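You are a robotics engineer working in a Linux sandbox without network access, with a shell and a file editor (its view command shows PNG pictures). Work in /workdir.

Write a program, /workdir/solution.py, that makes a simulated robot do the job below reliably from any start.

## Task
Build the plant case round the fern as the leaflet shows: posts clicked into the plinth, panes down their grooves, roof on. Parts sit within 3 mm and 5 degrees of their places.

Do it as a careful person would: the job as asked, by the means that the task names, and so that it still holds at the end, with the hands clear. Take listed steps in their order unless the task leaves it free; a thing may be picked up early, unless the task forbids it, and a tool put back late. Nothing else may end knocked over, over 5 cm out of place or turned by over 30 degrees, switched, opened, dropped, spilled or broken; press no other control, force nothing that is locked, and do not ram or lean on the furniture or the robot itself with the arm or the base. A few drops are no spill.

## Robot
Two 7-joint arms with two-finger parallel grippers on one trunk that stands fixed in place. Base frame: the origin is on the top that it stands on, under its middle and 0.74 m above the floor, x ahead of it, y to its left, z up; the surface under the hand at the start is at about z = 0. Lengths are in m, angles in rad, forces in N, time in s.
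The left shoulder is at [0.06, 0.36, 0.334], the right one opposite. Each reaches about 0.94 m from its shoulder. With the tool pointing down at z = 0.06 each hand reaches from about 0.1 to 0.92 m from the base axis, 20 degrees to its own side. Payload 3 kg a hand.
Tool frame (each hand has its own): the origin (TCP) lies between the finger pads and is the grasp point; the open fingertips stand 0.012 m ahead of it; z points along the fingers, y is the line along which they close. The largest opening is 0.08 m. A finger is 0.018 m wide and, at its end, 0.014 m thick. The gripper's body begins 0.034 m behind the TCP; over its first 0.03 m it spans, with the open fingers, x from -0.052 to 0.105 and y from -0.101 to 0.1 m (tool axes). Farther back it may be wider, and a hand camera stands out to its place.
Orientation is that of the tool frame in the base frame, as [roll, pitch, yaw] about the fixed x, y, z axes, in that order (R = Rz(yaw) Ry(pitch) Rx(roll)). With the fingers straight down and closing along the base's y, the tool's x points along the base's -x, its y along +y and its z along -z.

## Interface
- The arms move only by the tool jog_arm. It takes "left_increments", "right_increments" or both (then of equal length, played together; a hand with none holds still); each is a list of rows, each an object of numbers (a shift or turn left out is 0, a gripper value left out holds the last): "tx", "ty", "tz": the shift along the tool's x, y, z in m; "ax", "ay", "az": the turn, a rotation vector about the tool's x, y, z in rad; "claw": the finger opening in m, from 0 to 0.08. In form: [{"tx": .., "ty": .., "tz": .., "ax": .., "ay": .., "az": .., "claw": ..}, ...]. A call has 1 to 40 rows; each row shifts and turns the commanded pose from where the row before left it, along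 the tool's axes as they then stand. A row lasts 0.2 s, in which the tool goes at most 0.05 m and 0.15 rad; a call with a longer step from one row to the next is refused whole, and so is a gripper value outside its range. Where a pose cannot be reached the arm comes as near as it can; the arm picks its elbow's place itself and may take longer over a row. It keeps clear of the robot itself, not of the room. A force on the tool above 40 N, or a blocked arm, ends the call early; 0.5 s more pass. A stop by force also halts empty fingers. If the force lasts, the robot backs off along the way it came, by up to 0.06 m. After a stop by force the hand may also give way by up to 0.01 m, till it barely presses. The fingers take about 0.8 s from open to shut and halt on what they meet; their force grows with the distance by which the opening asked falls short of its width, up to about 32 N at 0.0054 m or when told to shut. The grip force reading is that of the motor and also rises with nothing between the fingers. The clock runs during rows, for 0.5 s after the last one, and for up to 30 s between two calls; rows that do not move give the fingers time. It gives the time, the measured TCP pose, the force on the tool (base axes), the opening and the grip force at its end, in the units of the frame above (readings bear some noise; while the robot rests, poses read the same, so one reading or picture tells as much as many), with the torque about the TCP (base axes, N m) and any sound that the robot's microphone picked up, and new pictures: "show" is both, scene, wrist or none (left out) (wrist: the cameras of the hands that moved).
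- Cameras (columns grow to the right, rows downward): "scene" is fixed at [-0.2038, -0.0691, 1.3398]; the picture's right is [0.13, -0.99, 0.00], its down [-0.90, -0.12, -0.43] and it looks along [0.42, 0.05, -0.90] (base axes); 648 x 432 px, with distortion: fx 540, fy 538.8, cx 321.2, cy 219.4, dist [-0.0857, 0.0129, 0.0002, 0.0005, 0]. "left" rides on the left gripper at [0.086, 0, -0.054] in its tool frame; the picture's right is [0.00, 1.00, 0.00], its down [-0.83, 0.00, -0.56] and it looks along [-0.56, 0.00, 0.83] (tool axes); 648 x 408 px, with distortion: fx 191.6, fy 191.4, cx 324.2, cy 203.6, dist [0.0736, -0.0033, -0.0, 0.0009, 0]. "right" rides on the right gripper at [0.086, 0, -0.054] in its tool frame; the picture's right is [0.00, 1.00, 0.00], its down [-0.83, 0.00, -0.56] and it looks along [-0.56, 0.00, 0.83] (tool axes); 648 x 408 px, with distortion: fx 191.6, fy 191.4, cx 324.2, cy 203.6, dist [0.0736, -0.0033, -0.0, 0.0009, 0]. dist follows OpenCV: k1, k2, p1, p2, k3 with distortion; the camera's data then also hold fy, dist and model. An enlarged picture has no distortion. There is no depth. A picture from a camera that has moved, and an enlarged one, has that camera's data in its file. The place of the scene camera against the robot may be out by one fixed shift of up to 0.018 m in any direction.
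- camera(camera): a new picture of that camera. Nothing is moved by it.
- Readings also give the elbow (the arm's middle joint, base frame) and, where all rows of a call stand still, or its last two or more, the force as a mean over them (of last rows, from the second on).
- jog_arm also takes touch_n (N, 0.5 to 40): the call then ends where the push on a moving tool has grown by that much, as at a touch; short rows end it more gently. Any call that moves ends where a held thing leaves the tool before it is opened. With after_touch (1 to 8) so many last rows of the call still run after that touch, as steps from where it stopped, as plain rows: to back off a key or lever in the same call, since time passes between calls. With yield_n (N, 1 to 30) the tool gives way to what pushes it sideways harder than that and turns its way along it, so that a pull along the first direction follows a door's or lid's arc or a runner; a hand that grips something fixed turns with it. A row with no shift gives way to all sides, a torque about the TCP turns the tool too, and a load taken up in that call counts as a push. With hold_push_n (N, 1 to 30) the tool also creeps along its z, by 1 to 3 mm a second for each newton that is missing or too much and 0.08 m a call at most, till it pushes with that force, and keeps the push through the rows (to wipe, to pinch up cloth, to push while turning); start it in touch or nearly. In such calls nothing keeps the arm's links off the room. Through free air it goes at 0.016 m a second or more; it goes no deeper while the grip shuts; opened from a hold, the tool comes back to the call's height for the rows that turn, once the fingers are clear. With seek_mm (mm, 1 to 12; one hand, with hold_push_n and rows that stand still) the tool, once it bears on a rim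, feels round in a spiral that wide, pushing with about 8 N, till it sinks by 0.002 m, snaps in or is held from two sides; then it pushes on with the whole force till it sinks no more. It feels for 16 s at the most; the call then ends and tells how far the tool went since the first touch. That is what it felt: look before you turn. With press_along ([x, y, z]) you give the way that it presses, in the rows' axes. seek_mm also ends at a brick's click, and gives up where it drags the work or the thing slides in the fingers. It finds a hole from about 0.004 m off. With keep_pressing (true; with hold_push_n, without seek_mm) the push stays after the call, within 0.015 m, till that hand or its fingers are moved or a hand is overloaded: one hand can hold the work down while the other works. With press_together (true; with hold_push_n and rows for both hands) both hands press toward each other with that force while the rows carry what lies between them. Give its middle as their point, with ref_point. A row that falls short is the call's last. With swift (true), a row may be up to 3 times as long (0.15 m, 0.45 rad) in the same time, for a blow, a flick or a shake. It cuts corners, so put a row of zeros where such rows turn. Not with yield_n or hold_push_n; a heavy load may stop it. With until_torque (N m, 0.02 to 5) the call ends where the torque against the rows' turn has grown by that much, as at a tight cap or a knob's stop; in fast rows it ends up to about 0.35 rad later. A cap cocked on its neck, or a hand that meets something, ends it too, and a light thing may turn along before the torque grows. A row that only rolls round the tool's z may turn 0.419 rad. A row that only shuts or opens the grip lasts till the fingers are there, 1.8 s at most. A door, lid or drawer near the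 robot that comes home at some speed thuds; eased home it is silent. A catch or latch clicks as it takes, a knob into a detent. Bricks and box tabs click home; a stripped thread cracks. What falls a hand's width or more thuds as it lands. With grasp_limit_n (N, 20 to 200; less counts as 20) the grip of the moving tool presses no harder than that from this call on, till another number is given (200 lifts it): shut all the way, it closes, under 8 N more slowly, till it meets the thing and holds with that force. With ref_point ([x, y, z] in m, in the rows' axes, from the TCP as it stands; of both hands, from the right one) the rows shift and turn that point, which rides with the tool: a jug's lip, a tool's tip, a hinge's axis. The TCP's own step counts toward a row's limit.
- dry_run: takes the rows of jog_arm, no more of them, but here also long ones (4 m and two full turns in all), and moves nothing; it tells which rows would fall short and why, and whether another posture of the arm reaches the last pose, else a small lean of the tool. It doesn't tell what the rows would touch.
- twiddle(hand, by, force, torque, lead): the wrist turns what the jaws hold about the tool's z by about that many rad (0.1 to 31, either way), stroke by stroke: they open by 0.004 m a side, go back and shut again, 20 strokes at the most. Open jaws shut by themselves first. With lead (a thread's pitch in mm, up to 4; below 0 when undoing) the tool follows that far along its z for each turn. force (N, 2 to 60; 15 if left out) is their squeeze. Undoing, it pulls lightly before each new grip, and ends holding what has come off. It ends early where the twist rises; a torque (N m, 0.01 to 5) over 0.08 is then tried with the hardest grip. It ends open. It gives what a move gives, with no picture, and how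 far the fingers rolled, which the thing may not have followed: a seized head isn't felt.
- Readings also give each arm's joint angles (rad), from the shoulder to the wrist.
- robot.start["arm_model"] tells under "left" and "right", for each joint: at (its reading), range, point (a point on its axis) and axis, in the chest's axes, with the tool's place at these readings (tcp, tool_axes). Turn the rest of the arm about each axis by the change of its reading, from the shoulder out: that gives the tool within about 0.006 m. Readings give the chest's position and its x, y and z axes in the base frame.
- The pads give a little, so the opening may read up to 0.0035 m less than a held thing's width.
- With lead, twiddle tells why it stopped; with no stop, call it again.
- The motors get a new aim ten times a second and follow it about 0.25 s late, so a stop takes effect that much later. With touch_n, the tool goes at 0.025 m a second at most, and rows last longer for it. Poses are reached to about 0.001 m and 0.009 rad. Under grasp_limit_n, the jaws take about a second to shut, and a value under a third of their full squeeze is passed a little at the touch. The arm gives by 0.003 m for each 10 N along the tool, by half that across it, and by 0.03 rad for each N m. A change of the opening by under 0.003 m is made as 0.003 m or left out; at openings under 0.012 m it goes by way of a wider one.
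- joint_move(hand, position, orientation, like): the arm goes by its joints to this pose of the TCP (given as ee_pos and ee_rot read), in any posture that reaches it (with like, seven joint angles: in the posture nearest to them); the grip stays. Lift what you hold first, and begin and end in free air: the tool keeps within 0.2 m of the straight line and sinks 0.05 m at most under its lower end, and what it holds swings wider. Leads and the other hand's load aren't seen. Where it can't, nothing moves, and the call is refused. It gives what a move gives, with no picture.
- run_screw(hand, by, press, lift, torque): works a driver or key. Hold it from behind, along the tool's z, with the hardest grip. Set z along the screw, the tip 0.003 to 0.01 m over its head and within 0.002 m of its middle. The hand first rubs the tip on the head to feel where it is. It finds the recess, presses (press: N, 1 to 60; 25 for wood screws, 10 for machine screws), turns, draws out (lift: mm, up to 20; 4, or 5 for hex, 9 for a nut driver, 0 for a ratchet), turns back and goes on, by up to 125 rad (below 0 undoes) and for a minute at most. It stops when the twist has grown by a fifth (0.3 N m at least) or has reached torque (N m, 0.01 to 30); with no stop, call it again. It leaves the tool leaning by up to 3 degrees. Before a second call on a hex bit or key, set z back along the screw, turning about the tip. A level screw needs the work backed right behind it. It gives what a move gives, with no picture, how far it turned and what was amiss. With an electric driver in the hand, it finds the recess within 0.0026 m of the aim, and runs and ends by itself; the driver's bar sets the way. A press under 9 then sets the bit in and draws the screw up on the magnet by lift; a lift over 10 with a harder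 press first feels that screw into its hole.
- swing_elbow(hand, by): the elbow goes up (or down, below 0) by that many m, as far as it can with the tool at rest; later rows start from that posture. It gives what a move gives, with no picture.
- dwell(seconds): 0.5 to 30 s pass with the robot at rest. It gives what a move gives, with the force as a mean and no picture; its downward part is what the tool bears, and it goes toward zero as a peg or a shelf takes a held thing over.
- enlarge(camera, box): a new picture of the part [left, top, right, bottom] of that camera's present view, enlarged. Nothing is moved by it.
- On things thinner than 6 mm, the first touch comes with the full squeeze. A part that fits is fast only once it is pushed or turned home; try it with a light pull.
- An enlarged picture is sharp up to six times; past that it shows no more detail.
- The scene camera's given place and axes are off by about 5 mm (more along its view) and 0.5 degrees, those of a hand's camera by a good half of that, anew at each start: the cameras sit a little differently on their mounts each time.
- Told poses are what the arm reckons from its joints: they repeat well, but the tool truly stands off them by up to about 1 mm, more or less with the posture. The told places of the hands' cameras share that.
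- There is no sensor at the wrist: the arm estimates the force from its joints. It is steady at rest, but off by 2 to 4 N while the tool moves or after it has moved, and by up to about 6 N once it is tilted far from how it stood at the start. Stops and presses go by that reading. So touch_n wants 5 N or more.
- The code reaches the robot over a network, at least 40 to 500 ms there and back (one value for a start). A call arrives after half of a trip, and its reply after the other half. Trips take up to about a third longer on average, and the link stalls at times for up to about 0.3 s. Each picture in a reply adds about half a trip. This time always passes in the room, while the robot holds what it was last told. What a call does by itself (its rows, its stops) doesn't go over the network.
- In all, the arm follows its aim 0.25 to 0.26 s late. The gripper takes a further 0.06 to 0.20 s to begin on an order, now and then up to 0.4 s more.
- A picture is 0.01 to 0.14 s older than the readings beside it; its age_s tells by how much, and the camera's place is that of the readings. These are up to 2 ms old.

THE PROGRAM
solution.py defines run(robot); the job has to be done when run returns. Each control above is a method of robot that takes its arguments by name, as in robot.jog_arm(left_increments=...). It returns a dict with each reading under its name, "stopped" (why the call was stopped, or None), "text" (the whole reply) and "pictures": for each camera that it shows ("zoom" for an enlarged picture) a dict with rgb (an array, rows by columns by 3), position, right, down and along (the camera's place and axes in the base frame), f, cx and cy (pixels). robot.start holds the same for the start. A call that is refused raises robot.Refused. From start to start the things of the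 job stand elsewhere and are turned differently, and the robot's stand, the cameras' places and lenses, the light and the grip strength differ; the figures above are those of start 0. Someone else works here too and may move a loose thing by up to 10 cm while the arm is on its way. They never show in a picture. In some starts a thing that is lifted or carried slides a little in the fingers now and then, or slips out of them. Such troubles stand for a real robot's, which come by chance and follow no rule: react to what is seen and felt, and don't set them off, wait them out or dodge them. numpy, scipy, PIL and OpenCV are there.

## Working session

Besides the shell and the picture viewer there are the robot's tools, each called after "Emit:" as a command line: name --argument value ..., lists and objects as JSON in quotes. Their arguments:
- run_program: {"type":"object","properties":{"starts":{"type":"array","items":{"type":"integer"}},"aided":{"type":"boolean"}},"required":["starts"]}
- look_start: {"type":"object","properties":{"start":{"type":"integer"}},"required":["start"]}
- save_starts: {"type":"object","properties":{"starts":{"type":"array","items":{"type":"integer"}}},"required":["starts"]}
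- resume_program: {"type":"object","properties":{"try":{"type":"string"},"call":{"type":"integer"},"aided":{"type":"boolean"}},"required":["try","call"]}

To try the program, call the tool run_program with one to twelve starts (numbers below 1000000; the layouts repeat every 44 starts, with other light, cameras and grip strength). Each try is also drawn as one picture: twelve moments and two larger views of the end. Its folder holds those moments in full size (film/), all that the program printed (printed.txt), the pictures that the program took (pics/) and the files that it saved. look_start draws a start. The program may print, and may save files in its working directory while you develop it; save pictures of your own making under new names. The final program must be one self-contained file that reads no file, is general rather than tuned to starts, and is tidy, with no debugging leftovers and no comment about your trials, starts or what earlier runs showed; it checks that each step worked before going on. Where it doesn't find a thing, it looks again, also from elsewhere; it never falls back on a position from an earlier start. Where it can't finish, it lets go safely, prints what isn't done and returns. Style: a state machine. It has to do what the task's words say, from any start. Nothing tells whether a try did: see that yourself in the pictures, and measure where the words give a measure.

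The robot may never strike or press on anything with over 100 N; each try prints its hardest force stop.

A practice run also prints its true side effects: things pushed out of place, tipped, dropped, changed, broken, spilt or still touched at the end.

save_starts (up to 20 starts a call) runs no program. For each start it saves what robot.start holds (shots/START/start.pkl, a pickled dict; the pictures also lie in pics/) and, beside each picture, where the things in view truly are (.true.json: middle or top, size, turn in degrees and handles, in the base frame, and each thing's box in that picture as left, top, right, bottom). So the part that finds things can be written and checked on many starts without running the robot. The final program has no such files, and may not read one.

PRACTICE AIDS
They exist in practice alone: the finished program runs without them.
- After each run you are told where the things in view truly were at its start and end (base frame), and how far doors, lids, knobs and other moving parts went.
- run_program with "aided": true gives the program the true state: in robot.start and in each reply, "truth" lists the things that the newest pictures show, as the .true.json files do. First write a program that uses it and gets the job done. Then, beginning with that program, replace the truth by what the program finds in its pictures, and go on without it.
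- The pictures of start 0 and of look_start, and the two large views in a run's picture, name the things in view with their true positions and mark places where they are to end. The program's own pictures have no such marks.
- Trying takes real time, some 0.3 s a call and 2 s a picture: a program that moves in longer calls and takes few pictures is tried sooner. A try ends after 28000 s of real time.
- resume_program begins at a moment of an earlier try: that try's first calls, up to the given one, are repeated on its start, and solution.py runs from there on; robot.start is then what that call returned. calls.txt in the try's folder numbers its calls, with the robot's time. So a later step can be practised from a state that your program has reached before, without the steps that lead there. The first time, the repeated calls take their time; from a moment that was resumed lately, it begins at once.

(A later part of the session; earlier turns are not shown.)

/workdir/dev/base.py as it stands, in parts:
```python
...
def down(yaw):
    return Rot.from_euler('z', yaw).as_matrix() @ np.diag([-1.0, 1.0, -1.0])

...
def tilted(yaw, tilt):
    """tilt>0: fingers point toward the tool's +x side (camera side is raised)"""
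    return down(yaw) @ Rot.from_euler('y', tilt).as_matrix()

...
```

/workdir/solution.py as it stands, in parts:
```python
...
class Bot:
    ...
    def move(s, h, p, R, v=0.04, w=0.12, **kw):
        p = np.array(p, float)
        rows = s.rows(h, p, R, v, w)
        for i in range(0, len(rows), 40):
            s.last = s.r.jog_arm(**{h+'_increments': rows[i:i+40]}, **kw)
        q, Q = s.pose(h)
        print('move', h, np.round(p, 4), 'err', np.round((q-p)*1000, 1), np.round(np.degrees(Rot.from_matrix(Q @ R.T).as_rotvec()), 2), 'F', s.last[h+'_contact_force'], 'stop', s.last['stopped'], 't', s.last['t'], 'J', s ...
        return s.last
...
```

View /workdir/view/m1.png

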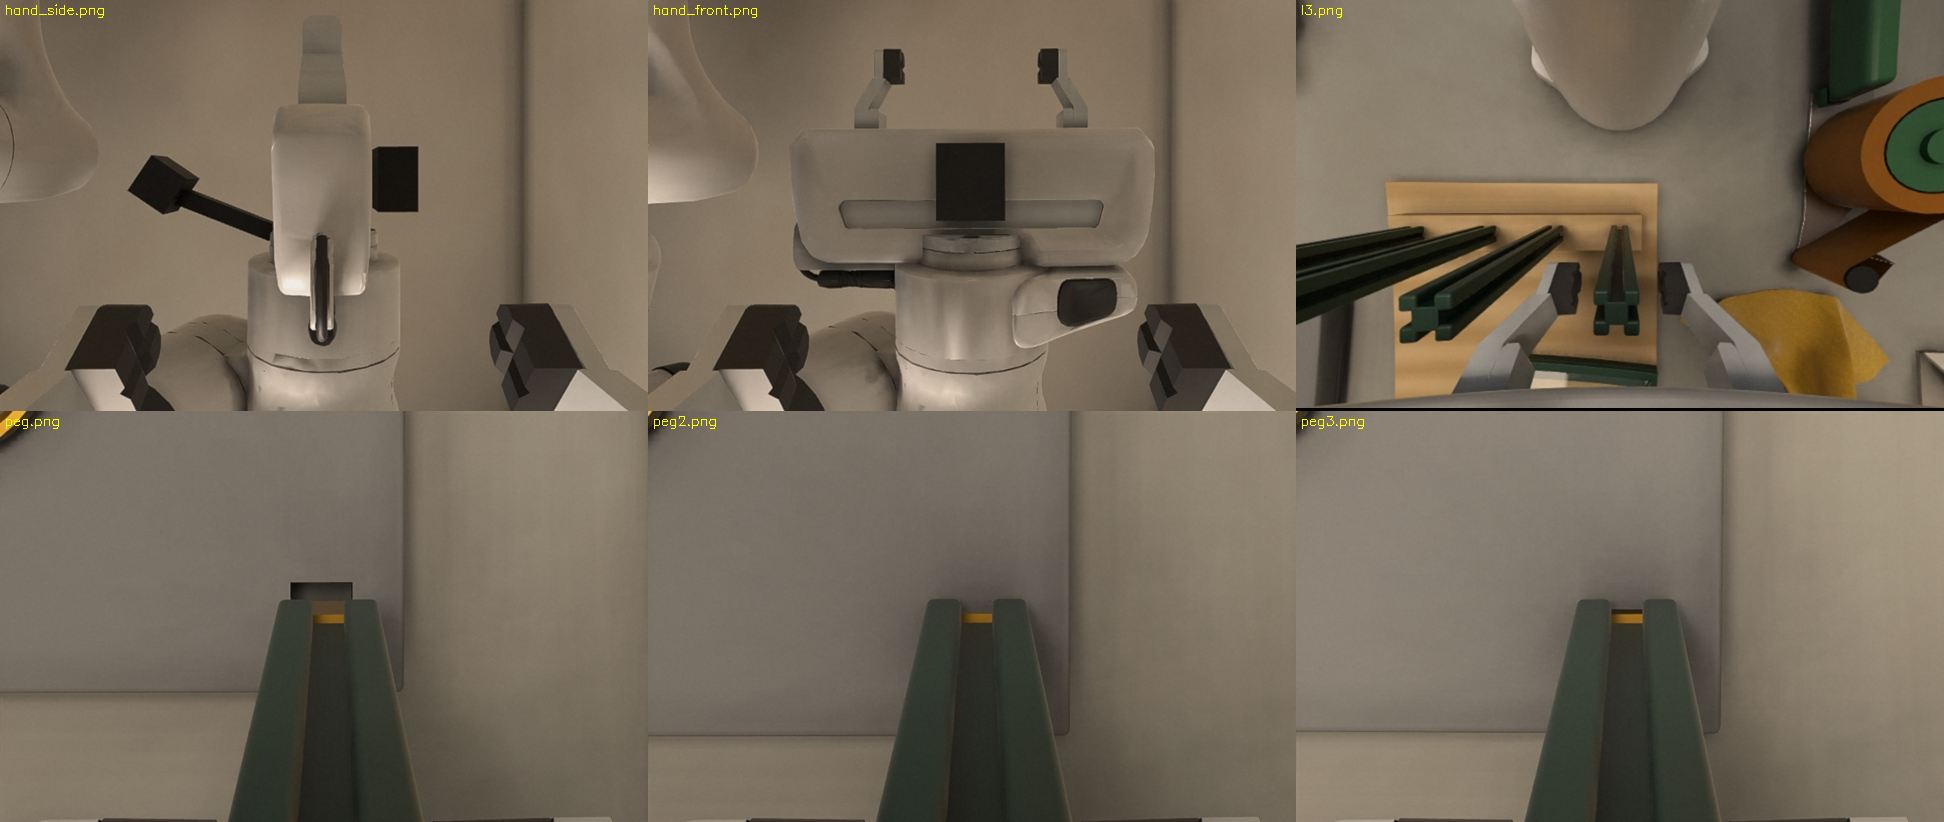

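```bash
cd /workdir
grep -n -i -E "sound|click|heard" runs/007_start0/printed.txt | head; grep -B3 -A6 "^408, 2.009" runs/007_start0/printed.txt | cut -c1-200 | head -0; grep -n -A22 "move left \[0.4244 0.0065 0.141" runs/007_start0/printed.txt | cut -c1-150; cat runs/007_start0/calls.txt | tail -16; ls runs/007_start0/pics | tail -20
cat > /tmp/m.py <<'E'
import sys; sys.path.insert(0,'dev')
from base import *
np.set_printoptions(precision=3,suppress=True)
def bp(pic,uv,z):
    K=np.array([[pic['f'],0,pic['cx']],[0,pic.get('fy',pic['f']),pic['cy']],[0,0,1]])
    n=cv2.undistortPoints(np.array(uv,float).reshape(-1,1,2),K,pic.get('dist')).reshape(-1,2)
    d=n[:,:1]*pic['right']+n[:,1:]*pic['down']+pic['along']
    return pic['position']+d*((z-pic['position'][2])/d[:,2])[:,None]
S=lambda i: pickle.load(open(f'shots/{i}/start.pkl','rb'))['pictures']['scene']
print('41 wall corner', bp(S(41),[(1788-1296,549-432),(1900-1296,770-432)],0))
print('43 wall corner', bp(S(43),[(1177-648,985-864),(1260-648,1250-864)],0))
print('13 wall corner', bp(S(13),[(1205-648,540-432),(1290-648,690-432)],0))
print('mast 43', bp(S(43),[(965-648,1187-864),(965-648,1240-864)],0.03))
print('mast 1', bp(S(1),[(961-648,353),(946-648,355),(978-648,355)],0.03))
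print('leaflet 43 bottom', bp(S(43),[(890-648,1032-864),(1035-648,1030-864)],0),'top',bp(S(43),[(881-648,924-864),(1042-648,925-864)],0.265))
p=pickle.load(open('runs/006_start0/fern1.pkl','rb'))['pic']
def ony(uv,y):
    uv=np.array(uv,float); d=((uv[:,:1]-p['cx'])*p['right']+(uv[:,1:]-p['cy'])*p['down'])/p['f']+p['along']
    return p['position']+d*((y-p['position'][1])/d[:,1])[:,None]
np.set_printoptions(precision=4)
print(ony([(251,55),(395,55),(242,145),(405,145),(237,153),(411,153),(235,200),(413,200),(260,310),(411,300),(355,375)],-0.24)-[0.302,0,0.009])
E
python3 /tmp/m.py
```

```text
46:move left [0.4244 0.0065 0.141 ] err [ 0.3 -0.7  2.4] [ 0.12  0.29 -0.14] F [1.8, -1.4, 4.6] stop None t 92.5 J [0.298, 0.435, 0.408, 2.009, 0.112,
47-408, 2.009, 0.112, 1.189, 0.497]
48-left_elbow: [0.2427, 0.269, 0.589]
49-right_ee_pos: [0.304, -0.2376, 0.1961]
50-right_ee_rot: [-3.14, 0.0, -1.604]
51-right_contact_force: [-0.7, 1.0, -1.3]
52-right_moment: [0.01, -0.18, 0.05]
53-right_opening: 0.0703
54-right_finger_force: 0.0
55-right_joint angles: [1.171, -0.934, -0.922, 3.023, -0.86, 1.009, -0.476]
56-right_elbow: [0.033, -0.592, 0.562]
57-left joints allow a turn about the tool's z of: [4.887, -1.745]
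58-chest position: [-0.0, -0.0, 0.3339]
59-chest axes: [[1.0, 0.0, 0.0], [0.0, 1.0, 0.0], [0.0, 0.0, 1.0]]
60-hardest press of base, trunk or arm so far: 396 N
61-stops so far: 4
62-[{'name': 'corner post', 'centre': [0.425, 0.006, 0.083], 'size': [0.018, 0.018, 0.15], 'yaw': -98.0, 'tilt': 0, 'foot_top_z': [0.008, 0.158]}, {'n
63-t: 110.6
64-left_ee_pos: [0.4254, 0.0051, 0.1423]
65-left_ee_rot: [3.138, -0.529, 3.003]
66-left_contact_force: [-1.4, 0.5, 9.2]
67-left_mean force: [1.24, -1.44, 7.96]
68-left_moment: [0.37, 0.11, 0.27]
44 81.9 s camera
45 82.3 s camera
46 85.5 s jog_arm
47 87.3 s jog_arm
48 87.6 s camera
49 88.0 s enlarge
50 88.5 s camera
51 92.5 s jog_arm
52 92.8 s enlarge
53 93.2 s camera
54 110.6 s jog_arm
55 110.9 s camera
56 111.3 s enlarge
57 113.3 s jog_arm
58 114.8 s jog_arm
59 115.1 s camera
057_left.json
057_left.png
058_left.json
058_left.png
062_left.json
062_left.png
064_zoom.json
064_zoom.png
065_left.json
065_left.png
067_zoom.json
067_zoom.png
069_left.json
069_left.png
072_left.json
072_left.png
073_zoom.json
073_zoom.png
076_left.json
076_left.png
41 wall corner [[ 0.848 -0.744  0.   ]
 [-0.001 -0.785  0.   ]]
43 wall corner [[ 0.732 -0.676  0.   ]
 [-0.072 -0.679  0.   ]]
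13 wall corner [[ 0.746 -0.704  0.   ]
 [ 0.314 -0.729  0.   ]]
mast 43 [[ 0.074  0.012  0.03 ]
 [-0.041  0.011  0.03 ]]
mast 1 [[ 0.087  0.021  0.03 ]
 [ 0.083  0.049  0.03 ]
 [ 0.084 -0.012  0.03 ]]
leaflet 43 bottom [[ 0.527  0.242  0.   ]
 [ 0.539 -0.187  0.   ]] top [[ 0.675  0.232  0.265]
 [ 0.674 -0.174  0.265]]
[[-0.0253 -0.24   -0.0035]
 [ 0.023  -0.24   -0.0023]
 [-0.0273 -0.24    0.0291]
 [ 0.0251 -0.24    0.0301]
 [-0.0289 -0.24    0.0318]
 [ 0.027  -0.24    0.0329]
 [-0.029  -0.24    0.0478]
 [ 0.027  -0.24    0.0487]
 [-0.0202 -0.24    0.0828]
 [ 0.0252 -0.24    0.0802]
 [ 0.0081 -0.24    0.1021]]
```

```bash
cd /workdir
cat > dev/kin0.py <<'E'
class Chain:
    def __init__(s, start, hand):
        m = start['arm_model'][hand]; s.o = np.array(start['chest position'])
        s.at = np.array(m['at']); s.lim = np.array(m['range']); s.pt = np.array(m['point'])+s.o
        s.ax = np.array(m['axis']); s.ax /= np.linalg.norm(s.ax, axis=1)[:, None]
        s.tcp = np.array(m['tcp'])+s.o; s.Rt = Rot.from_matrix(np.array(m['tool_axes']).T).as_matrix()
    def fk(s, q):
        R = np.eye(3); t = np.zeros(3); P = []; A = []
        for k in range(7):
            P.append(R@s.pt[k]+t); A.append(R@s.ax[k])
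            Rk = Rot.from_rotvec(s.ax[k]*(q[k]-s.at[k])).as_matrix()
            t = t+R@(s.pt[k]-Rk@s.pt[k]); R = R@Rk
        p = R@s.tcp+t; P = np.array(P); A = np.array(A)
        return p, R@s.Rt, np.vstack([np.cross(A, p-P).T, A.T]), P
    def ik(s, q, p, R, pref=None, it=60):
        q = np.array(q, float)
        for _ in range(it):
            a, B, J, P = s.fk(q); e = np.r_[p-a, Rot.from_matrix(R@B.T).as_rotvec()]
            Jp = J.T@np.linalg.inv(J@J.T+1e-5*np.eye(6)); dq = Jp@e
            if pref is not None and _ < it-5: dq += (np.eye(7)-Jp@J)@(0.3*(pref-q))
            q += dq*min(1, 0.3/(np.abs(dq).max()+1e-9)); q = np.clip(q, s.lim[:, 0]+0.06, s.lim[:, 1]-0.06)
        return q, np.linalg.norm(e)
    def line(s, q, p, R, n=30):
        a, B, _, _ = s.fk(q); rv = Rot.from_matrix(R@B.T).as_rotvec()
        for k in range(1, n+1):
            q, e = s.ik(q, a+(p-a)*k/n, Rot.from_rotvec(rv*k/n).as_matrix()@B, it=2)
        return q
E
cat > /tmp/m.py <<'E'
import sys; sys.path.insert(0,'dev')
from base import *
exec(open('dev/kin0.py').read())
np.set_printoptions(precision=3,suppress=True)
st=pickle.load(open('shots/0/start.pkl','rb'))
C={h:Chain(st,h) for h in ('left','right')}
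D=np.radians
def chk(h,q0,p,R,q1):
    q=C[h].line(np.array(q0),np.array(p),R); print(h,q,'real',np.array(q1),'fkerr',C[h].fk(np.array(q1))[0]-p)
chk('right',st['right_joint angles'],[.4,-.2,.3],down(0),[0.284, -0.501, 0.152, 2.655, 0.087, 0.984, 0.37])
chk('right',[0.284, -0.501, 0.152, 2.655, 0.087, 0.984, 0.37],[.4,-.2,.3],down(D(90)),[0.567, -0.499, -0.122, 2.653, -0.07, 0.988, -1.079])
chk('left',st['left_joint angles'],[.45,.2,.36],down(D(-90)),[0.326, -0.405, 0.058, 2.419, 0.026, 1.126, -1.208])
chk('left',[-0.012, -0.724, 0.052, 2.693, 0.021, 1.7, -0.03],[0.4244,0.0065,0.33],tilted(D(-8.3),D(30)),[0.253, 0.176, 0.445, 1.841, 0.194, 1.59, 0.522])
chk('left',[0.253, 0.176, 0.445, 1.841, 0.194, 1.59, 0.522],[0.4244,0.0065,0.169],tilted(D(-8.3),D(30)),[0.29, 0.38, 0.417, 2.011, 0.122, 1.23, 0.499])
chk('left',[0.106, -0.522, 0.326, 2.653, 0.185, 0.995, 0.295],[0.247,0.35,0.22],tilted(D(-3),D(30)),[-0.007, -0.663, 0.066, 2.951, 0.037, 1.377, -0.038])
chk('left',[0.18, -0.387, 0.199, 2.475, 0.084, 1.047, 0.323],[0.33,0.03,0.22],down(0),[0.36, -0.216, 0.538, 2.601, 0.162, 0.737, 0.766])
print('panes')
for x in (0.274,0.324):
  for yaw in (90,-90):
    for t in (0,-20,20,-35,35):
      for z in (0.13,0.3):
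        best=None
        for s3 in (-1,0,1):
            q0=np.array([-s3*.7,-0.7,s3,2.7,s3,1,-D(yaw)])
            q,e=C['right'].ik(q0,np.array([x,-0.375,z]),tilted(D(yaw),D(t)),pref=np.array([0,-.5,0,2.0,0,1,-D(yaw)]))
            if e<1e-3: print(x,yaw,t,z,q,C['right'].fk(q)[3][3]) if s3==1 else None
E
python3 /tmp/m.py
```

```text
right [ 0.288 -0.5    0.148  2.653  0.085  0.986  0.371] real [ 0.284 -0.501  0.152  2.655  0.087  0.984  0.37 ] fkerr [-0.    -0.    -0.001]
right [ 0.572 -0.499 -0.129  2.653 -0.074  0.985 -1.072] real [ 0.567 -0.499 -0.122  2.653 -0.07   0.988 -1.079] fkerr [-0.001  0.001 -0.   ]
left [ 0.323 -0.406  0.06   2.418  0.026  1.129 -1.203] real [ 0.326 -0.405  0.058  2.419  0.026  1.126 -1.208] fkerr [ 0. -0. -0.]
left [0.245 0.178 0.451 1.839 0.193 1.592 0.523] real [0.253 0.176 0.445 1.841 0.194 1.59  0.522] fkerr [-0.001 -0.001  0.   ]
left [0.284 0.384 0.421 2.007 0.126 1.233 0.499] real [0.29  0.38  0.417 2.011 0.122 1.23  0.499] fkerr [-0.001  0.001 -0.   ]
left [-0.013 -0.662  0.074  2.95   0.036  1.376 -0.036] real [-0.007 -0.663  0.066  2.951  0.037  1.377 -0.038] fkerr [-0.    -0.001 -0.   ]
left [ 0.36  -0.217  0.537  2.602  0.165  0.733  0.763] real [ 0.36  -0.216  0.538  2.601  0.162  0.737  0.766] fkerr [-0.001 -0.    -0.   ]
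panes
0.324 90 0 0.3 [-0.03  -0.947 -0.028  2.931 -0.024  1.158 -1.607] [-0.148 -0.356  0.585]
0.324 90 -20 0.3 [-0.025 -0.908 -0.249  2.91   0.159  1.19  -1.809] [-0.14  -0.375  0.591]
0.324 90 20 0.3 [-0.03  -0.933  0.195  2.934 -0.208  1.169 -1.401] [-0.145 -0.338  0.587]
0.324 90 -35 0.3 [-0.013 -0.843 -0.411  2.885  0.299  1.245 -1.963] [-0.126 -0.39   0.601]
0.324 90 35 0.3 [-0.035 -0.883  0.36   2.924 -0.347  1.209 -1.241] [-0.134 -0.324  0.594]
0.324 -90 0 0.3 [-0.03  -0.947 -0.028  2.931 -0.024  1.158  1.535] [-0.148 -0.356  0.585]
0.324 -90 -20 0.3 [-0.03  -0.932  0.195  2.934 -0.208  1.169  1.741] [-0.145 -0.338  0.587]
0.324 -90 20 0.3 [-0.025 -0.908 -0.249  2.91   0.159  1.19   1.332] [-0.14  -0.375  0.591]
0.324 -90 -35 0.3 [-0.035 -0.883  0.36   2.924 -0.347  1.209  1.9  ] [-0.134 -0.324  0.594]
0.324 -90 35 0.3 [-0.013 -0.843 -0.411  2.885  0.299  1.245  1.179] [-0.126 -0.39   0.601]
```

```bash
cd /workdir
cat > dev/m0_head.py <<'E'
"""Builds the plant case round the fern: fern, four posts, long panes, short panes, roof."""
import cv2
import numpy as np
from scipy.spatial.transform import Rotation

UP = np.array([0.0, 0.0, 1.0])
EX, EY, EZ = np.eye(3)
DEG = np.pi / 180


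class Trouble(Exception):
    """A step did not work; the state machine looks again and tries anew."""


# ---------------------------------------------------------------- frames

def turn(vector):
    return Rotation.from_rotvec(vector).as_matrix()


def turn_of(matrix):
    return Rotation.from_matrix(matrix).as_rotvec()


def frame(position=(0, 0, 0), rotation=np.eye(3)):
    out = np.eye(4)
    out[:3, :3], out[:3, 3] = rotation, position
    return out


def upright(position, yaw=0.0):
    return frame(position, turn(UP * yaw))


def shifted(pose, by):
    return frame(pose[:3, 3] + by, pose[:3, :3])


def carry(pose, points):
    return np.asarray(points) @ pose[:3, :3].T + pose[:3, 3]


def inverse(pose):
    return frame(-pose[:3, :3].T @ pose[:3, 3], pose[:3, :3].T)


def between(a, b, share):
    spin = turn_of(b[:3, :3] @ a[:3, :3].T)
    return frame(a[:3, 3] + share * (b[:3, 3] - a[:3, 3]), turn(spin * share) @ a[:3, :3])


def gap(a, b):
    """Distance and angle between two poses."""
    return np.linalg.norm(a[:3, 3] - b[:3, 3]), np.linalg.norm(turn_of(a[:3, :3] @ b[:3, :3].T))


def yaw_of(pose):
    return np.arctan2(pose[1, 0], pose[0, 0])


def lean_of(pose):
    return np.arccos(np.clip(pose[2, 2], -1, 1))


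def unit(vector):
    return vector / np.linalg.norm(vector, axis=-1, keepdims=True)


def wrap(angle, period=2 * np.pi):
    return (angle + period / 2) % period - period / 2


def hand_down(position, yaw=0.0, tilt=0.0):
    """Fingers down, closing along y turned by yaw; a tilt lifts the camera's side."""
    return frame(position, turn(UP * yaw) @ np.diag([-1.0, 1.0, -1.0]) @ turn(EY * tilt))


E
cat > dev/m1_motion.py <<'E'
# ---------------------------------------------------------------- kinematics and planning

SIDE_LIMIT = 0.62       # the arms keep within this of the middle, on either side
FRONT_LIMIT = 0.68
JOINT_MARGIN = 0.05
HOME = np.array([0.0, -0.5, 0.0, 2.3, 0.0, 1.3, 0.0])


def block(pose, half, top, bottom=0.0, radius=0.0):
    """An upright obstacle: a rectangle, rounded by a radius, between two heights."""
    return [pose[0, 3], pose[1, 3], yaw_of(pose), half[0], half[1], radius, bottom, top]


def block_distance(points, blocks):
    """Distance of points (..., 3) from the nearest of the blocks."""
    x, y, yaw, half_x, half_y, radius, bottom, top = np.array(blocks).T
    dx, dy, z = points[..., :1] - x, points[..., 1:2] - y, points[..., 2:]
    along = np.abs(dx * np.cos(yaw) + dy * np.sin(yaw)) - half_x
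    across = np.abs(dy * np.cos(yaw) - dx * np.sin(yaw)) - half_y
    side = np.hypot(np.maximum(along, 0), np.maximum(across, 0)) - radius
    height = np.maximum(z - top, bottom - z)
    inside = np.minimum(np.maximum(side + np.minimum(np.maximum(along, across), 0), height), 0)
    return (np.hypot(np.maximum(side, 0), np.maximum(height, 0)) + inside).min(-1)


def hand_balls(opening):
    """Balls (x, y, z, radius) in the tool frame that cover the gripper."""
    balls = [(0, y, z, 0.025) for y in np.linspace(-0.08, 0.08, 7) for z in (-0.056, -0.09, -0.125)]
    balls += [(x, y, -0.042, 0.009) for x in (-0.012, 0.012) for y in np.linspace(-0.094, 0.094, 11)]
    balls += [(0.086, 0, -0.06, 0.022), (0.05, 0, -0.08, 0.014), (-0.037, 0, -0.072, 0.025), (0, 0, -0.145, 0.048)]
    for side in (-1, 1):
        balls += [(0, side * (opening / 2 + 0.006), 0.003, 0.010), (0, side * (opening / 2 + 0.015), -0.02, 0.014)]
    return np.array(balls)


class Chain:
    """Kinematics of one arm, for many postures at once."""

    def __init__(self, start, hand):
        model = start["arm_model"][hand]
        chest = frame(start["chest position"], np.array(start["chest axes"]).T)
        self.zero = np.array(model["at"])
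        self.low, self.high = np.array(model["range"]).T + [[JOINT_MARGIN], [-JOINT_MARGIN]]
        self.points = carry(chest, model["point"])
        self.axes = unit(np.array(model["axis"]) @ chest[:3, :3].T)
        self.tool = frame(carry(chest, model["tcp"]), turn(turn_of(chest[:3, :3] @ np.array(model["tool_axes"]).T)))
        self.skew = np.array([np.cross(np.eye(3), axis) for axis in self.axes])
        shoulder, _, upper, elbow, wrist, _, flange = self.points
        forearm = self.axes[4] * np.sign(self.axes[4] @ (wrist - elbow))
        balls = [(2, shoulder + share * (upper - shoulder), 0.065) for share in (0.55, 0.8)]
        balls += [(2, elbow + side * 0.05 * self.axes[3], 0.07) for side in (-1, 1)]
        balls += [(4, wrist - back * forearm, 0.065) for back in (0.36, 0.28, 0.2)]
        balls += [(4, wrist - back * forearm + side * 0.06 * self.axes[5], 0.055)
                  for back in (0.12, 0.0) for side in (-1, 1)]
        balls += [(5, wrist, 0.06), (5, flange, 0.06), (5, flange - 0.035 * self.tool[:3, 2], 0.05)]
        self.ball_link, self.ball_at, self.ball_radius = (np.array(column) for column in zip(*balls))
        self.column = block(frame(shoulder), (0, 0), shoulder[2] + 0.07, radius=0.08)

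    def links(self, q):
        """How each link is turned and shifted against the model's own posture."""
        rot, shift = np.eye(3)[None], np.zeros((1, 3))
        rots, shifts = [], []
        for k, skew in enumerate(self.skew):
            angle = (q[:, k] - self.zero[k])[:, None, None]
            joint = np.eye(3) + np.sin(angle) * skew + (1 - np.cos(angle)) * (skew @ skew)
            shift = shift + (rot @ (self.points[k] - joint @ self.points[k])[..., None])[..., 0]
            rot = rot @ joint
            rots.append(rot)
            shifts.append(shift)
        return np.stack(rots, 1), np.stack(shifts, 1)

    def forward(self, q):
        """Tool poses and Jacobians."""
        rots, shifts = self.links(q)
        poses = np.tile(np.eye(4), (len(q), 1, 1))
        poses[:, :3, :3] = rots[:, 6] @ self.tool[:3, :3]
        poses[:, :3, 3] = rots[:, 6] @ self.tool[:3, 3] + shifts[:, 6]
        axes = (rots @ self.axes[..., None])[..., 0]
        levers = poses[:, None, :3, 3] - (rots @ self.points[..., None])[..., 0] - shifts
        return poses, np.concatenate([np.cross(axes, levers), axes], 2).transpose(0, 2, 1)

    def pose(self, q):
        return self.forward(q[None])[0][0]

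    def solve(self, q, goals, rounds, bounded=True):
        """Least joint motion from q to the goals: the postures, and which of them got there."""
        q = q.copy()
        for _ in range(rounds + 1):
            poses, jacobian = self.forward(q)
            error = np.hstack([goals[..., :3, 3] - poses[:, :3, 3],
                               turn_of(goals[..., :3, :3] @ poses[:, :3, :3].transpose(0, 2, 1))])
            step = self.least_step(jacobian, error)
            if bounded:
                free = ~(((q <= self.low) & (step < 0)) | ((q >= self.high) & (step > 0)))
                step = self.least_step(jacobian * free[:, None], error)
            q += step / np.maximum(1, np.abs(step).max(1, keepdims=True) / 0.5)
            if bounded:
                q = np.clip(q, self.low, self.high)
        return q, np.linalg.norm(error, axis=1) < 1e-3

    @staticmethod
    def least_step(jacobian, error):
        transposed = jacobian.transpose(0, 2, 1)
        return (transposed @ np.linalg.solve(jacobian @ transposed + 1e-4 * np.eye(6), error[..., None]))[..., 0]

    def balls(self, q, on_tool):
        """Middles (postures, balls, 3) and radii of the arm's balls, then of those on the tool."""
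        link = np.r_[self.ball_link, np.full(len(on_tool), 6)]
        at = np.vstack([self.ball_at, carry(self.tool, on_tool[:, :3])])
        rots, shifts = self.links(q)
        return (rots[:, link] @ at[..., None])[..., 0] + shifts[:, link], np.r_[self.ball_radius, on_tool[:, 3]]

    def slack(self, q):
        return np.minimum(q - self.low, self.high - q)


class Arm:
    """One arm: its readings, its planned ways through the room, and its grip."""

    def __init__(self, job, hand):
        self.job, self.hand = job, hand
        self.chain = Chain(job.reply, hand)
        self.load = np.zeros((0, 4))
        self.random = np.random.default_rng(0)

    @property
    def pose(self):
        reply = self.job.reply
        return frame(reply[self.hand + "_ee_pos"], Rotation.from_euler("xyz", reply[self.hand + "_ee_rot"]).as_matrix())

    @property
    def posture(self):
        return np.array(self.job.reply[self.hand + "_joint angles"])

    @property
    def opening(self):
        return self.job.reply[self.hand + "_opening"]

    @property
    def force(self):
        reply = self.job.reply
        return np.array(reply.get(self.hand + "_mean force", reply[self.hand + "_contact_force"]))

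    def clearance(self, q, blocks, opening=None, load=None):
        """For each posture, the least free space round the arm, the hand and what it holds."""
        other = self.job.other(self)
        tool = np.vstack([hand_balls(self.opening if opening is None else opening), self.load if load is None else load])
        at, radius = self.chain.balls(q, tool)
        links = len(self.chain.ball_link)
        free = np.minimum(block_distance(at, blocks + [other.chain.column]), at[..., 2])
        free = np.minimum(free, np.minimum(SIDE_LIMIT + self.outward(at[..., 1]), FRONT_LIMIT - at[..., 0]))
        free[:, 7:] = np.minimum(free[:, 7:], block_distance(at[:, 7:], [self.chain.column]))
        free -= radius
        free[:, :links] -= 0.01
        their_at, their_radius = other.chain.balls(other.posture[None], hand_balls(0.08)[[1, 10, 19, -8]] + [0, 0, 0, 0.04])
        coarse = np.r_[np.arange(links), links + np.array([1, 10, 19, 43]), len(radius) - 1]
        apart = np.linalg.norm(at[:, coarse, None] - their_at, axis=-1) - radius[coarse, None] - their_radius
        folded = np.linalg.norm(at[:, coarse[11:], None] - at[:, None, :2], axis=-1) - radius[coarse[11:], None] - radius[:2]
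        return np.minimum(free.min(1), np.minimum(apart.min((1, 2)) - 0.03, folded.min((1, 2))))

    @staticmethod
    def outward(y):
        """The wall stands on the right; the left has a little more room."""
        return np.minimum(y, 0.1 - y)

    def postures(self, ways, blocks, opening=None, load=None, near=None, tries=24):
        """For each way (tool poses joined by straight moves): the cost and the best posture at its last pose."""
        count = len(ways)
        seeds = HOME + self.random.normal(size=(count, tries, 7)) * [0.6, 0.4, 0.8, 0.3, 1.0, 0.4, 1.5]
        near = self.posture if near is None else near
        seeds[:, 0] = near
        owner = np.repeat(np.arange(count), tries)
        q, good = self.chain.solve(np.clip(seeds.reshape(-1, 7), self.chain.low, self.chain.high),
                                   np.array([way[0] for way in ways])[owner], 30)
        q, owner = q[good], owner[good]
        strain, free = np.zeros(len(q)), np.ones(len(q))
        stages = [(0, 0.0)] + [(leg, share) for leg in range(1, len(ways[0])) for share in (0.25, 0.5, 0.75, 1.0)]
        for leg, share in stages:
            if not len(q):
                break
            if leg:
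                goals = np.array([between(way[leg - 1], way[leg], share) for way in ways])
                q, good = self.chain.solve(q, goals[owner], 3, bounded=False)
                free[~good] = -1
            slack = self.chain.slack(q)
            strain = np.maximum(strain, (np.maximum(0, 1 - slack / [0.4, 0.3, 0.4, 0.15, 0.4, 0.3, 0.4]) ** 2).sum(1))
            free = np.minimum(free, self.clearance(q, blocks, opening, load))
            keep = (free > 0.002) & (slack.min(1) > -0.02)
            q, owner, strain, free = q[keep], owner[keep], strain[keep], free[keep]
        cost = (1.5 * strain + 3 * np.maximum(0, 1 - free / 0.025) ** 2 + 0.15 * np.linalg.norm(q - near, axis=1)
                + 0.3 * np.linalg.norm((q - HOME)[:, [0, 2, 4]], axis=1))
        costs, best = np.full(count, np.inf), np.zeros((count, 7))
        for k in np.argsort(-cost):
            costs[owner[k]], best[owner[k]] = cost[k], q[k]
        return costs, best

    def choose(self, ways, blocks, extra=0.0, **how):
        """The cheapest of the ways: its index and the posture at its last pose."""
        for tries in (24, 96):
            costs, best = self.postures(ways, blocks, tries=tries, **how)
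            k = int(np.argmin(costs + extra))
            if np.isfinite(costs[k]):
                return k, best[k]
        raise Trouble("the %s arm has no free posture for this" % self.hand)

    def route(self, goal, blocks):
        """Postures to go through, straight in the joints, that keep the arm and its load clear."""
        start = self.posture
        ends = self.clearance(np.array([start, goal]), blocks)

        def free(a, b, need_a, need_b):
            share = np.linspace(0, 1, int(np.abs(b - a).max() / 0.05) + 3)
            need = np.minimum(0.02, np.minimum(need_a + 0.1 * share, need_b + 0.1 * (1 - share)))
            return all((self.clearance(a + share[part, None] * (b - a), blocks) > need[part]).all()
                       for part in (slice(2, None, 5), slice(None)) if len(share[part]))

        need = np.minimum(ends, 0.02) - 0.003
        if free(start, goal, *need):
            return [goal]
        for spread in (0.15, 0.3, 0.5, 0.8):
            vias = start + self.random.uniform(0.15, 0.85, (120, 1)) * (goal - start)
            vias += self.random.normal(size=vias.shape) * spread + np.array([0, -0.7, 0, -0.7, 0, 0.3, 0]) * spread
            vias = np.clip(vias, self.chain.low + 0.1, self.chain.high - 0.1)
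            vias = vias[self.clearance(vias, blocks) > 0.03]
            length = np.linalg.norm(vias - start, axis=1) + np.linalg.norm(vias - goal, axis=1)
            for via in vias[np.argsort(length)[:40]]:
                if free(start, via, need[0], 0.02) and free(via, goal, 0.02, need[1]):
                    return [via, goal]
        raise Trouble("the %s arm has no free way" % self.hand)

    def travel(self, goal, blocks):
        """Goes to a posture along a checked route, in pieces in which the tool keeps near a straight line."""
        for end in self.route(goal, blocks):
            start = self.posture
            pieces = 1
            while not self.nearly_straight(start, end, pieces):
                pieces += 1
            for k in range(1, pieces + 1):
                q = start + (end - start) * k / pieces
                pose = self.chain.pose(q)
                self.job.call("joint_move", hand=self.hand, position=pose[:3, 3].tolist(), like=q.tolist(),
                              orientation=Rotation.from_matrix(pose[:3, :3]).as_euler("xyz").tolist())
                if self.job.reply["stopped"] or gap(self.pose, pose)[0] > 0.01:
                    raise Trouble("the %s arm was stopped on its way" % self.hand)

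    def nearly_straight(self, start, end, pieces):
        share = np.linspace(0, 1, 2 * pieces + 1)[:, None]
        path = self.chain.forward(start + share * (end - start))[0][:, :3, 3]
        bulge = path[1::2] - (path[:-1:2] + path[2::2]) / 2
        return np.linalg.norm(bulge, axis=1).max() < 0.12 and bulge[:, 2].min() > -0.03

    def jog(self, rows, **how):
        return self.job.call("jog_arm", **{self.hand + "_increments": rows}, **how)

    def move(self, goal, step=0.03, claw=None, **how):
        """Moves the tool straight to a pose; tells whether something stopped it."""
        pose = self.pose
        distance, angle = gap(pose, goal)
        count = int(min(40, max(1, np.ceil(distance / step), np.ceil(angle / 0.1))))
        rows = []
        for k in range(count):
            change = inverse(between(pose, goal, k / count)) @ between(pose, goal, (k + 1) / count)
            rows.append(dict(zip(("tx", "ty", "tz", "ax", "ay", "az"), np.r_[change[:3, 3], turn_of(change[:3, :3])].tolist())))
        if claw is not None:
            rows[0]["claw"] = claw
        return bool(self.jog(rows, **how)["stopped"])

    def grip(self, opening, limit=200):
        self.jog([{"claw": float(opening)}], grasp_limit_n=limit)
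        return self.opening


E
cat > dev/fake.py <<'E'
import pickle,time,sys
exec(open('dev/m0_head.py').read()); exec(open('dev/m1_motion.py').read())
np.set_printoptions(precision=3,suppress=True,linewidth=160)
class J:
    def __init__(s,i):
        s.reply=pickle.load(open(f'shots/{i}/start.pkl','rb')); s.arms={h:Arm(s,h) for h in ('left','right')}
    def other(s,a): return s.arms['left' if a.hand=='right' else 'right']
E
cat > /tmp/m.py <<'E'
exec(open('dev/fake.py').read())
j=J(0); R=j.arms['right']; L=j.arms['left']
j.reply['left_joint angles']=[-0.5,-0.5,0,2.3,0,1.3,0]
print(L.chain.pose(L.posture), L.clearance(L.posture[None],[block(frame([0,0,0]),(0.05,0.04),1.2)]))
mast=block(frame([0,0,0]),(0.05,0.04),1.2)
for x in (0.274,0.324,0.379):
    ways=[];lab=[]
    for yaw in (90,-90):
        for t in (0,-15,15,-30,30):
            g=hand_down([x,-0.375,0.13],yaw*DEG,t*DEG); ways.append([g,shifted(g,[0,0,0.06])]); lab.append((yaw,t))
    t0=time.time(); c,b=R.postures(ways,[mast],opening=0.025); print(x,time.time()-t0)
    for l,cc,q in zip(lab,c,b): print('  ',l,round(cc,2),q,R.chain.balls(q[None],np.zeros((0,4)))[0][0,2:4].mean(0))
for p in ([0.206,0.36],[0.206,0.32],[0.25,0.36]):
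    ways=[];lab=[]
    for yaw in (0,180):
        for t in (0,15,30,45):
            g=hand_down(p+[0.147],yaw*DEG,t*DEG*(1 if yaw==0 else -1)); ways.append([g,shifted(g,[0,0,0.06])]); lab.append((yaw,t))
    t0=time.time(); c,b=L.postures(ways,[mast],opening=0.04); print(p,time.time()-t0)
    for l,cc,q in zip(lab,c,b): print('  ',l,round(cc,2),q,L.chain.balls(q[None],np.zeros((0,4)))[0][0,2:4].mean(0))
E
python3 /tmp/m.py
```

```text
[[-0.877 -0.48   0.037  0.42 ]
 [-0.479  0.877  0.02   0.557]
 [-0.042  0.    -0.999  0.441]
 [ 0.     0.     0.     1.   ]] [0.067]
0.274 0.0635836124420166
   (90, 0) inf [0. 0. 0. 0. 0. 0. 0.] [ 0.143 -0.36   0.65 ]
   (90, -15) inf [0. 0. 0. 0. 0. 0. 0.] [ 0.143 -0.36   0.65 ]
   (90, 15) inf [0. 0. 0. 0. 0. 0. 0.] [ 0.143 -0.36   0.65 ]
   (90, -30) inf [0. 0. 0. 0. 0. 0. 0.] [ 0.143 -0.36   0.65 ]
   (90, 30) inf [0. 0. 0. 0. 0. 0. 0.] [ 0.143 -0.36   0.65 ]
   (-90, 0) inf [0. 0. 0. 0. 0. 0. 0.] [ 0.143 -0.36   0.65 ]
   (-90, -15) inf [0. 0. 0. 0. 0. 0. 0.] [ 0.143 -0.36   0.65 ]
   (-90, 15) inf [0. 0. 0. 0. 0. 0. 0.] [ 0.143 -0.36   0.65 ]
   (-90, -30) inf [0. 0. 0. 0. 0. 0. 0.] [ 0.143 -0.36   0.65 ]
   (-90, 30) inf [0. 0. 0. 0. 0. 0. 0.] [ 0.143 -0.36   0.65 ]
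0.324 0.07242202758789062
   (90, 0) inf [0. 0. 0. 0. 0. 0. 0.] [ 0.143 -0.36   0.65 ]
   (90, -15) inf [0. 0. 0. 0. 0. 0. 0.] [ 0.143 -0.36   0.65 ]
   (90, 15) inf [0. 0. 0. 0. 0. 0. 0.] [ 0.143 -0.36   0.65 ]
   (90, -30) inf [0. 0. 0. 0. 0. 0. 0.] [ 0.143 -0.36   0.65 ]
   (90, 30) inf [0. 0. 0. 0. 0. 0. 0.] [ 0.143 -0.36   0.65 ]
   (-90, 0) inf [0. 0. 0. 0. 0. 0. 0.] [ 0.143 -0.36   0.65 ]
   (-90, -15) inf [0. 0. 0. 0. 0. 0. 0.] [ 0.143 -0.36   0.65 ]
   (-90, 15) inf [0. 0. 0. 0. 0. 0. 0.] [ 0.143 -0.36   0.65 ]
   (-90, -30) inf [0. 0. 0. 0. 0. 0. 0.] [ 0.143 -0.36   0.65 ]
   (-90, 30) inf [0. 0. 0. 0. 0. 0. 0.] [ 0.143 -0.36   0.65 ]
0.379 0.11487841606140137
   (90, 0) 1.57 [-0.764 -0.624  0.858  2.915  0.673  0.789 -2.093] [ 0.001 -0.217  0.622]
   (90, -15) 1.12 [-0.774 -0.527  0.699  2.882  0.789  0.898 -2.296] [ 0.023 -0.249  0.639]
   (90, 15) 1.06 [ 0.527 -0.494 -0.546  2.906 -0.729  0.823 -0.985] [ 0.006 -0.441  0.646]
   (90, -30) 0.67 [-0.129 -0.357 -0.135  2.863  0.615  0.874 -2.281] [ 0.025 -0.367  0.659]
   (90, 30) 0.62 [ 0.236 -0.376 -0.083  2.881 -0.741  0.879 -0.856] [ 0.023 -0.376  0.658]
   (-90, 0) 1.27 [-0.859 -0.692  0.966  2.903  0.777  0.847  0.975] [ 0.003 -0.19   0.607]
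   (-90, -15) 1.8 [-0.809 -0.736  1.07   2.924  0.562  0.744  1.246] [-0.014 -0.178  0.595]
   (-90, 15) 0.91 [-0.592 -0.472  0.505  2.895  0.678  0.83   0.926] [ 0.016 -0.283  0.648]
   (-90, -30) 1.69 [-0.749 -0.685  1.09   2.927  0.129  0.694  1.662] [-0.015 -0.19   0.603]
   (-90, 30) 0.43 [-0.048 -0.363 -0.221  2.867  0.58   0.858  0.886] [ 0.022 -0.376  0.658]
[0.206, 0.36] 0.06883573532104492
   (0, 0) inf [0. 0. 0. 0. 0. 0. 0.] [0.142 0.36  0.65 ]
   (0, 15) inf [0. 0. 0. 0. 0. 0. 0.] [0.142 0.36  0.65 ]
   (0, 30) inf [0. 0. 0. 0. 0. 0. 0.] [0.142 0.36  0.65 ]
   (0, 45) 1.49 [ 0.017 -0.52  -0.018  2.939 -0.006  1.508  0.007] [-0.026  0.363  0.649]
   (180, 0) inf [0. 0. 0. 0. 0. 0. 0.] [0.142 0.36  0.65 ]
   (180, 15) inf [0. 0. 0. 0. 0. 0. 0.] [0.142 0.36  0.65 ]
   (180, 30) inf [0. 0. 0. 0. 0. 0. 0.] [0.142 0.36  0.65 ]
   (180, 45) 1.99 [ 0.545 -0.612 -0.614  2.932 -0.221  1.542 -2.877] [-0.024  0.466  0.631]
[0.206, 0.32] 0.06736540794372559
   (0, 0) inf [0. 0. 0. 0. 0. 0. 0.] [0.142 0.36  0.65 ]
   (0, 15) inf [0. 0. 0. 0. 0. 0. 0.] [0.142 0.36  0.65 ]
   (0, 30) inf [0. 0. 0. 0. 0. 0. 0.] [0.142 0.36  0.65 ]
   (0, 45) 1.37 [ 0.07  -0.51   0.076  2.932  0.123  1.503  0.062] [-0.023  0.36   0.65 ]
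   (180, 0) inf [0. 0. 0. 0. 0. 0. 0.] [0.142 0.36  0.65 ]
   (180, 15) inf [0. 0. 0. 0. 0. 0. 0.] [0.142 0.36  0.65 ]
   (180, 30) inf [0. 0. 0. 0. 0. 0. 0.] [0.142 0.36  0.65 ]
   (180, 45) 1.73 [ 0.003 -0.514  0.151  2.931  0.147  1.508 -3.108] [-0.025  0.348  0.649]
[0.25, 0.36] 0.07572340965270996
   (0, 0) inf [0. 0. 0. 0. 0. 0. 0.] [0.142 0.36  0.65 ]
   (0, 15) inf [0. 0. 0. 0. 0. 0. 0.] [0.142 0.36  0.65 ]
   (0, 30) 2.06 [-0.719 -0.822  0.817  2.935  0.441  1.437 -0.441] [-0.046  0.188  0.59 ]
   (0, 45) 0.15 [ 0.062 -0.361 -0.064  2.81  -0.015  1.477  0.018] [0.026 0.367 0.659]
   (180, 0) inf [0. 0. 0. 0. 0. 0. 0.] [0.142 0.36  0.65 ]
   (180, 15) inf [0. 0. 0. 0. 0. 0. 0.] [0.142 0.36  0.65 ]
   (180, 30) 2.29 [ 0.779 -0.869 -0.883  2.929 -0.487  1.466 -2.65 ] [-0.043  0.551  0.578]
   (180, 45) 0.62 [-0.275 -0.374  0.291  2.809  0.072  1.481 -3.225] [0.026 0.326 0.657]
```

```bash
cd /workdir; python3 - <<'E'
s=open('dev/m1_motion.py').read()
s=s.replace("JOINT_MARGIN = 0.05\n","JOINT_MARGIN = np.array([0.06, 0.06, 0.06, 0.03, 0.06, 0.06, 0.06])\n")
s=s.replace('np.array(model["range"]).T + [[JOINT_MARGIN], [-JOINT_MARGIN]]','np.array(model["range"]).T + [JOINT_MARGIN, -JOINT_MARGIN]')
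s=s.replace("slack.min(1) > -0.02","slack.min(1) > -0.005")
open('dev/m1_motion.py','w').write(s)
E
cat > dev/exjob.py <<'E'
import pickle, json
np.set_printoptions(precision=4,suppress=True,linewidth=160)
MAST=block(frame([0,0,0]),(0.05,0.04),1.2)
PARK=np.array([0.0,-0.55,0,1.55,0,1.5,0])
def project(pic, P):
    P = np.atleast_2d(P) - pic['position']
    x = P @ pic['right']/(P @ pic['along']); y = P @ pic['down']/(P @ pic['along'])
    if pic.get('dist') is not None:
        k1, k2, p1, p2, k3 = pic['dist']; r2 = x*x+y*y; g = 1+k1*r2+k2*r2*r2+k3*r2**3
        x, y = x*g+2*p1*x*y+p2*(r2+2*x*x), y*g+p1*(r2+2*y*y)+2*p2*x*y
    return np.stack([pic['f']*x+pic['cx'], pic.get('fy', pic['f'])*y+pic['cy']], 1)
class Job:
    def __init__(s,robot):
        s.robot=robot; s.reply=robot.start; s.arms={h:Arm(s,h) for h in ('left','right')}; s.seen=set(s.reply); s.n=0
    def other(s,a): return s.arms['left' if a.hand=='right' else 'right']
    def call(s,name,**kw):
        s.reply=r=getattr(s.robot,name)(**kw); s.n+=1
        new={k:v for k,v in r.items() if k not in s.seen and 'mean force' not in k and 'joints allow' not in k}
        h=kw.get('hand') or ('left' if 'left_increments' in kw else 'right' if 'right_increments' in kw else None)
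        if h: print(s.n,name,h,'t',r['t'],r[h+'_ee_pos'],r[h+'_ee_rot'],'F',r[h+'_contact_force'],'o',r[h+'_opening'],r['stopped'] or '',new or '', np.array(r[h+'_joint angles'])-kw['like'] if 'like' in kw else '')
        return r
    def save(s,name,pic):
        cv2.imwrite(name+'.png', pic['rgb'][:, :, ::-1])
        pickle.dump(dict(pic=pic, rep={k: v for k, v in s.reply.items() if k != 'pictures'}), open(name+'.pkl', 'wb'))
    def shot(s,cam,name):
        pic=s.call('camera',camera=cam)['pictures'][cam]; s.save(name,pic); return pic
    def zoom(s,cam,pic,P,w,name):
        u, v = project(pic, P)[0]; h = w*408/648
        u=np.clip(u,w/2,647-w/2); v=np.clip(v,h/2,407-h/2)
        z=s.call('enlarge',camera=cam,box=[int(u-w/2),int(v-h/2),int(u+w/2),int(v+h/2)])['pictures']['zoom']; s.save(name,z)
    def truth(s,name):
        return [t for t in s.reply['truth'] if t['name']==name]
    def show(s,name):
        print('   TRUTH',name,[(t['centre'],t['yaw'],t['tilt'],t['foot_top_z']) for t in s.truth(name)])
def side_grasp(p,az,tilt,back=0.0):
    # fingers point along azimuth az, tilted from the vertical, camera on top
    g=hand_down(p,az+np.pi,tilt); return shifted(g,-back*g[:3,2])
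E
cat > dev/ex4.py <<'E'
def run(robot):
    j=Job(robot); L=j.arms['left']; R=j.arms['right']
    panes=block(frame([0.406,-0.375,0]),(0.09,0.075),0.14); posts=block(upright([0.241,0.245,0],-3*DEG),(0.012,0.115),0.162)
    plinth=block(upright([0.354,-0.064,0],-98*DEG),(0.097,0.077),0.03); leaf=block(frame([0.68,-0.07,0]),(0.09,0.21),0.27)
    fern=block(frame([0.302,-0.24,0]),(0,0),0.11,radius=0.028)
    B=[MAST,panes,posts,plinth,leaf]
    L.travel(PARK,B+[fern])
    k,q=R.choose([[hand_down([0.33,-0.2,0.4],-30*DEG,40*DEG)]],B); R.travel(q,B+[fern]); j.shot('right','mast1')
    k,q=R.choose([[hand_down([0.4,-0.15,0.6],150*DEG,-40*DEG)]],B); R.travel(q,B+[fern]); j.shot('right','mast2')
    # foliage outline
    ways=[[hand_down([0.302,-0.24,0.08],y*DEG),hand_down([0.302,-0.24,0.16],y*DEG)] for y in (0,90,180,-90)]
    k,q=R.choose(ways,B); R.travel(q,B+[fern]); Y=[0,90,180,-90][k]*DEG
    for dz in [0.010,0.007,0.003,-0.003,-0.012,-0.028]:
        R.move(hand_down([0.302,-0.24,0.11+dz],Y)); R.grip(0,20); R.grip(0.07)
    R.move(hand_down([0.302,-0.24,0.17],Y),claw=0.08); j.shot('right','r0'); j.show('potted button fern')
    P=np.array([0.302,-0.24,0.009+0.041])
    for tilt in (65,):
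        azs=np.arange(0,360,15)*DEG
        ways=[[side_grasp(P,a,tilt*DEG),side_grasp(P,a,tilt*DEG,0.06)] for a in azs]
        c,b=R.postures(ways,B[:3]+B[4:]); print('pick R',c)
        c2,b2=L.postures(ways,B[:3]+B[4:]); print('pick L',c2)
        ways=[[side_grasp([0.354,-0.064,0.065],a,tilt*DEG),side_grasp([0.354,-0.064,0.12],a,tilt*DEG)] for a in azs]
        print('place R',R.postures(ways,B)[0]); print('place L',L.postures(ways,B)[0])
        k=int(np.argmin(c)); R.travel(b[k],B+[fern]); pic=j.shot('right','r1')
        for back in (0.02,0.01,0.005,0.0,-0.005,-0.01):
            R.move(side_grasp(P,azs[k],tilt*DEG,back),step=0.01); j.shot('right','f%d'%(back*1000)); j.show('potted button fern')
E
cat dev/m0_head.py dev/m1_motion.py dev/exjob.py dev/ex4.py > solution.py
```

```text
(no output)
```

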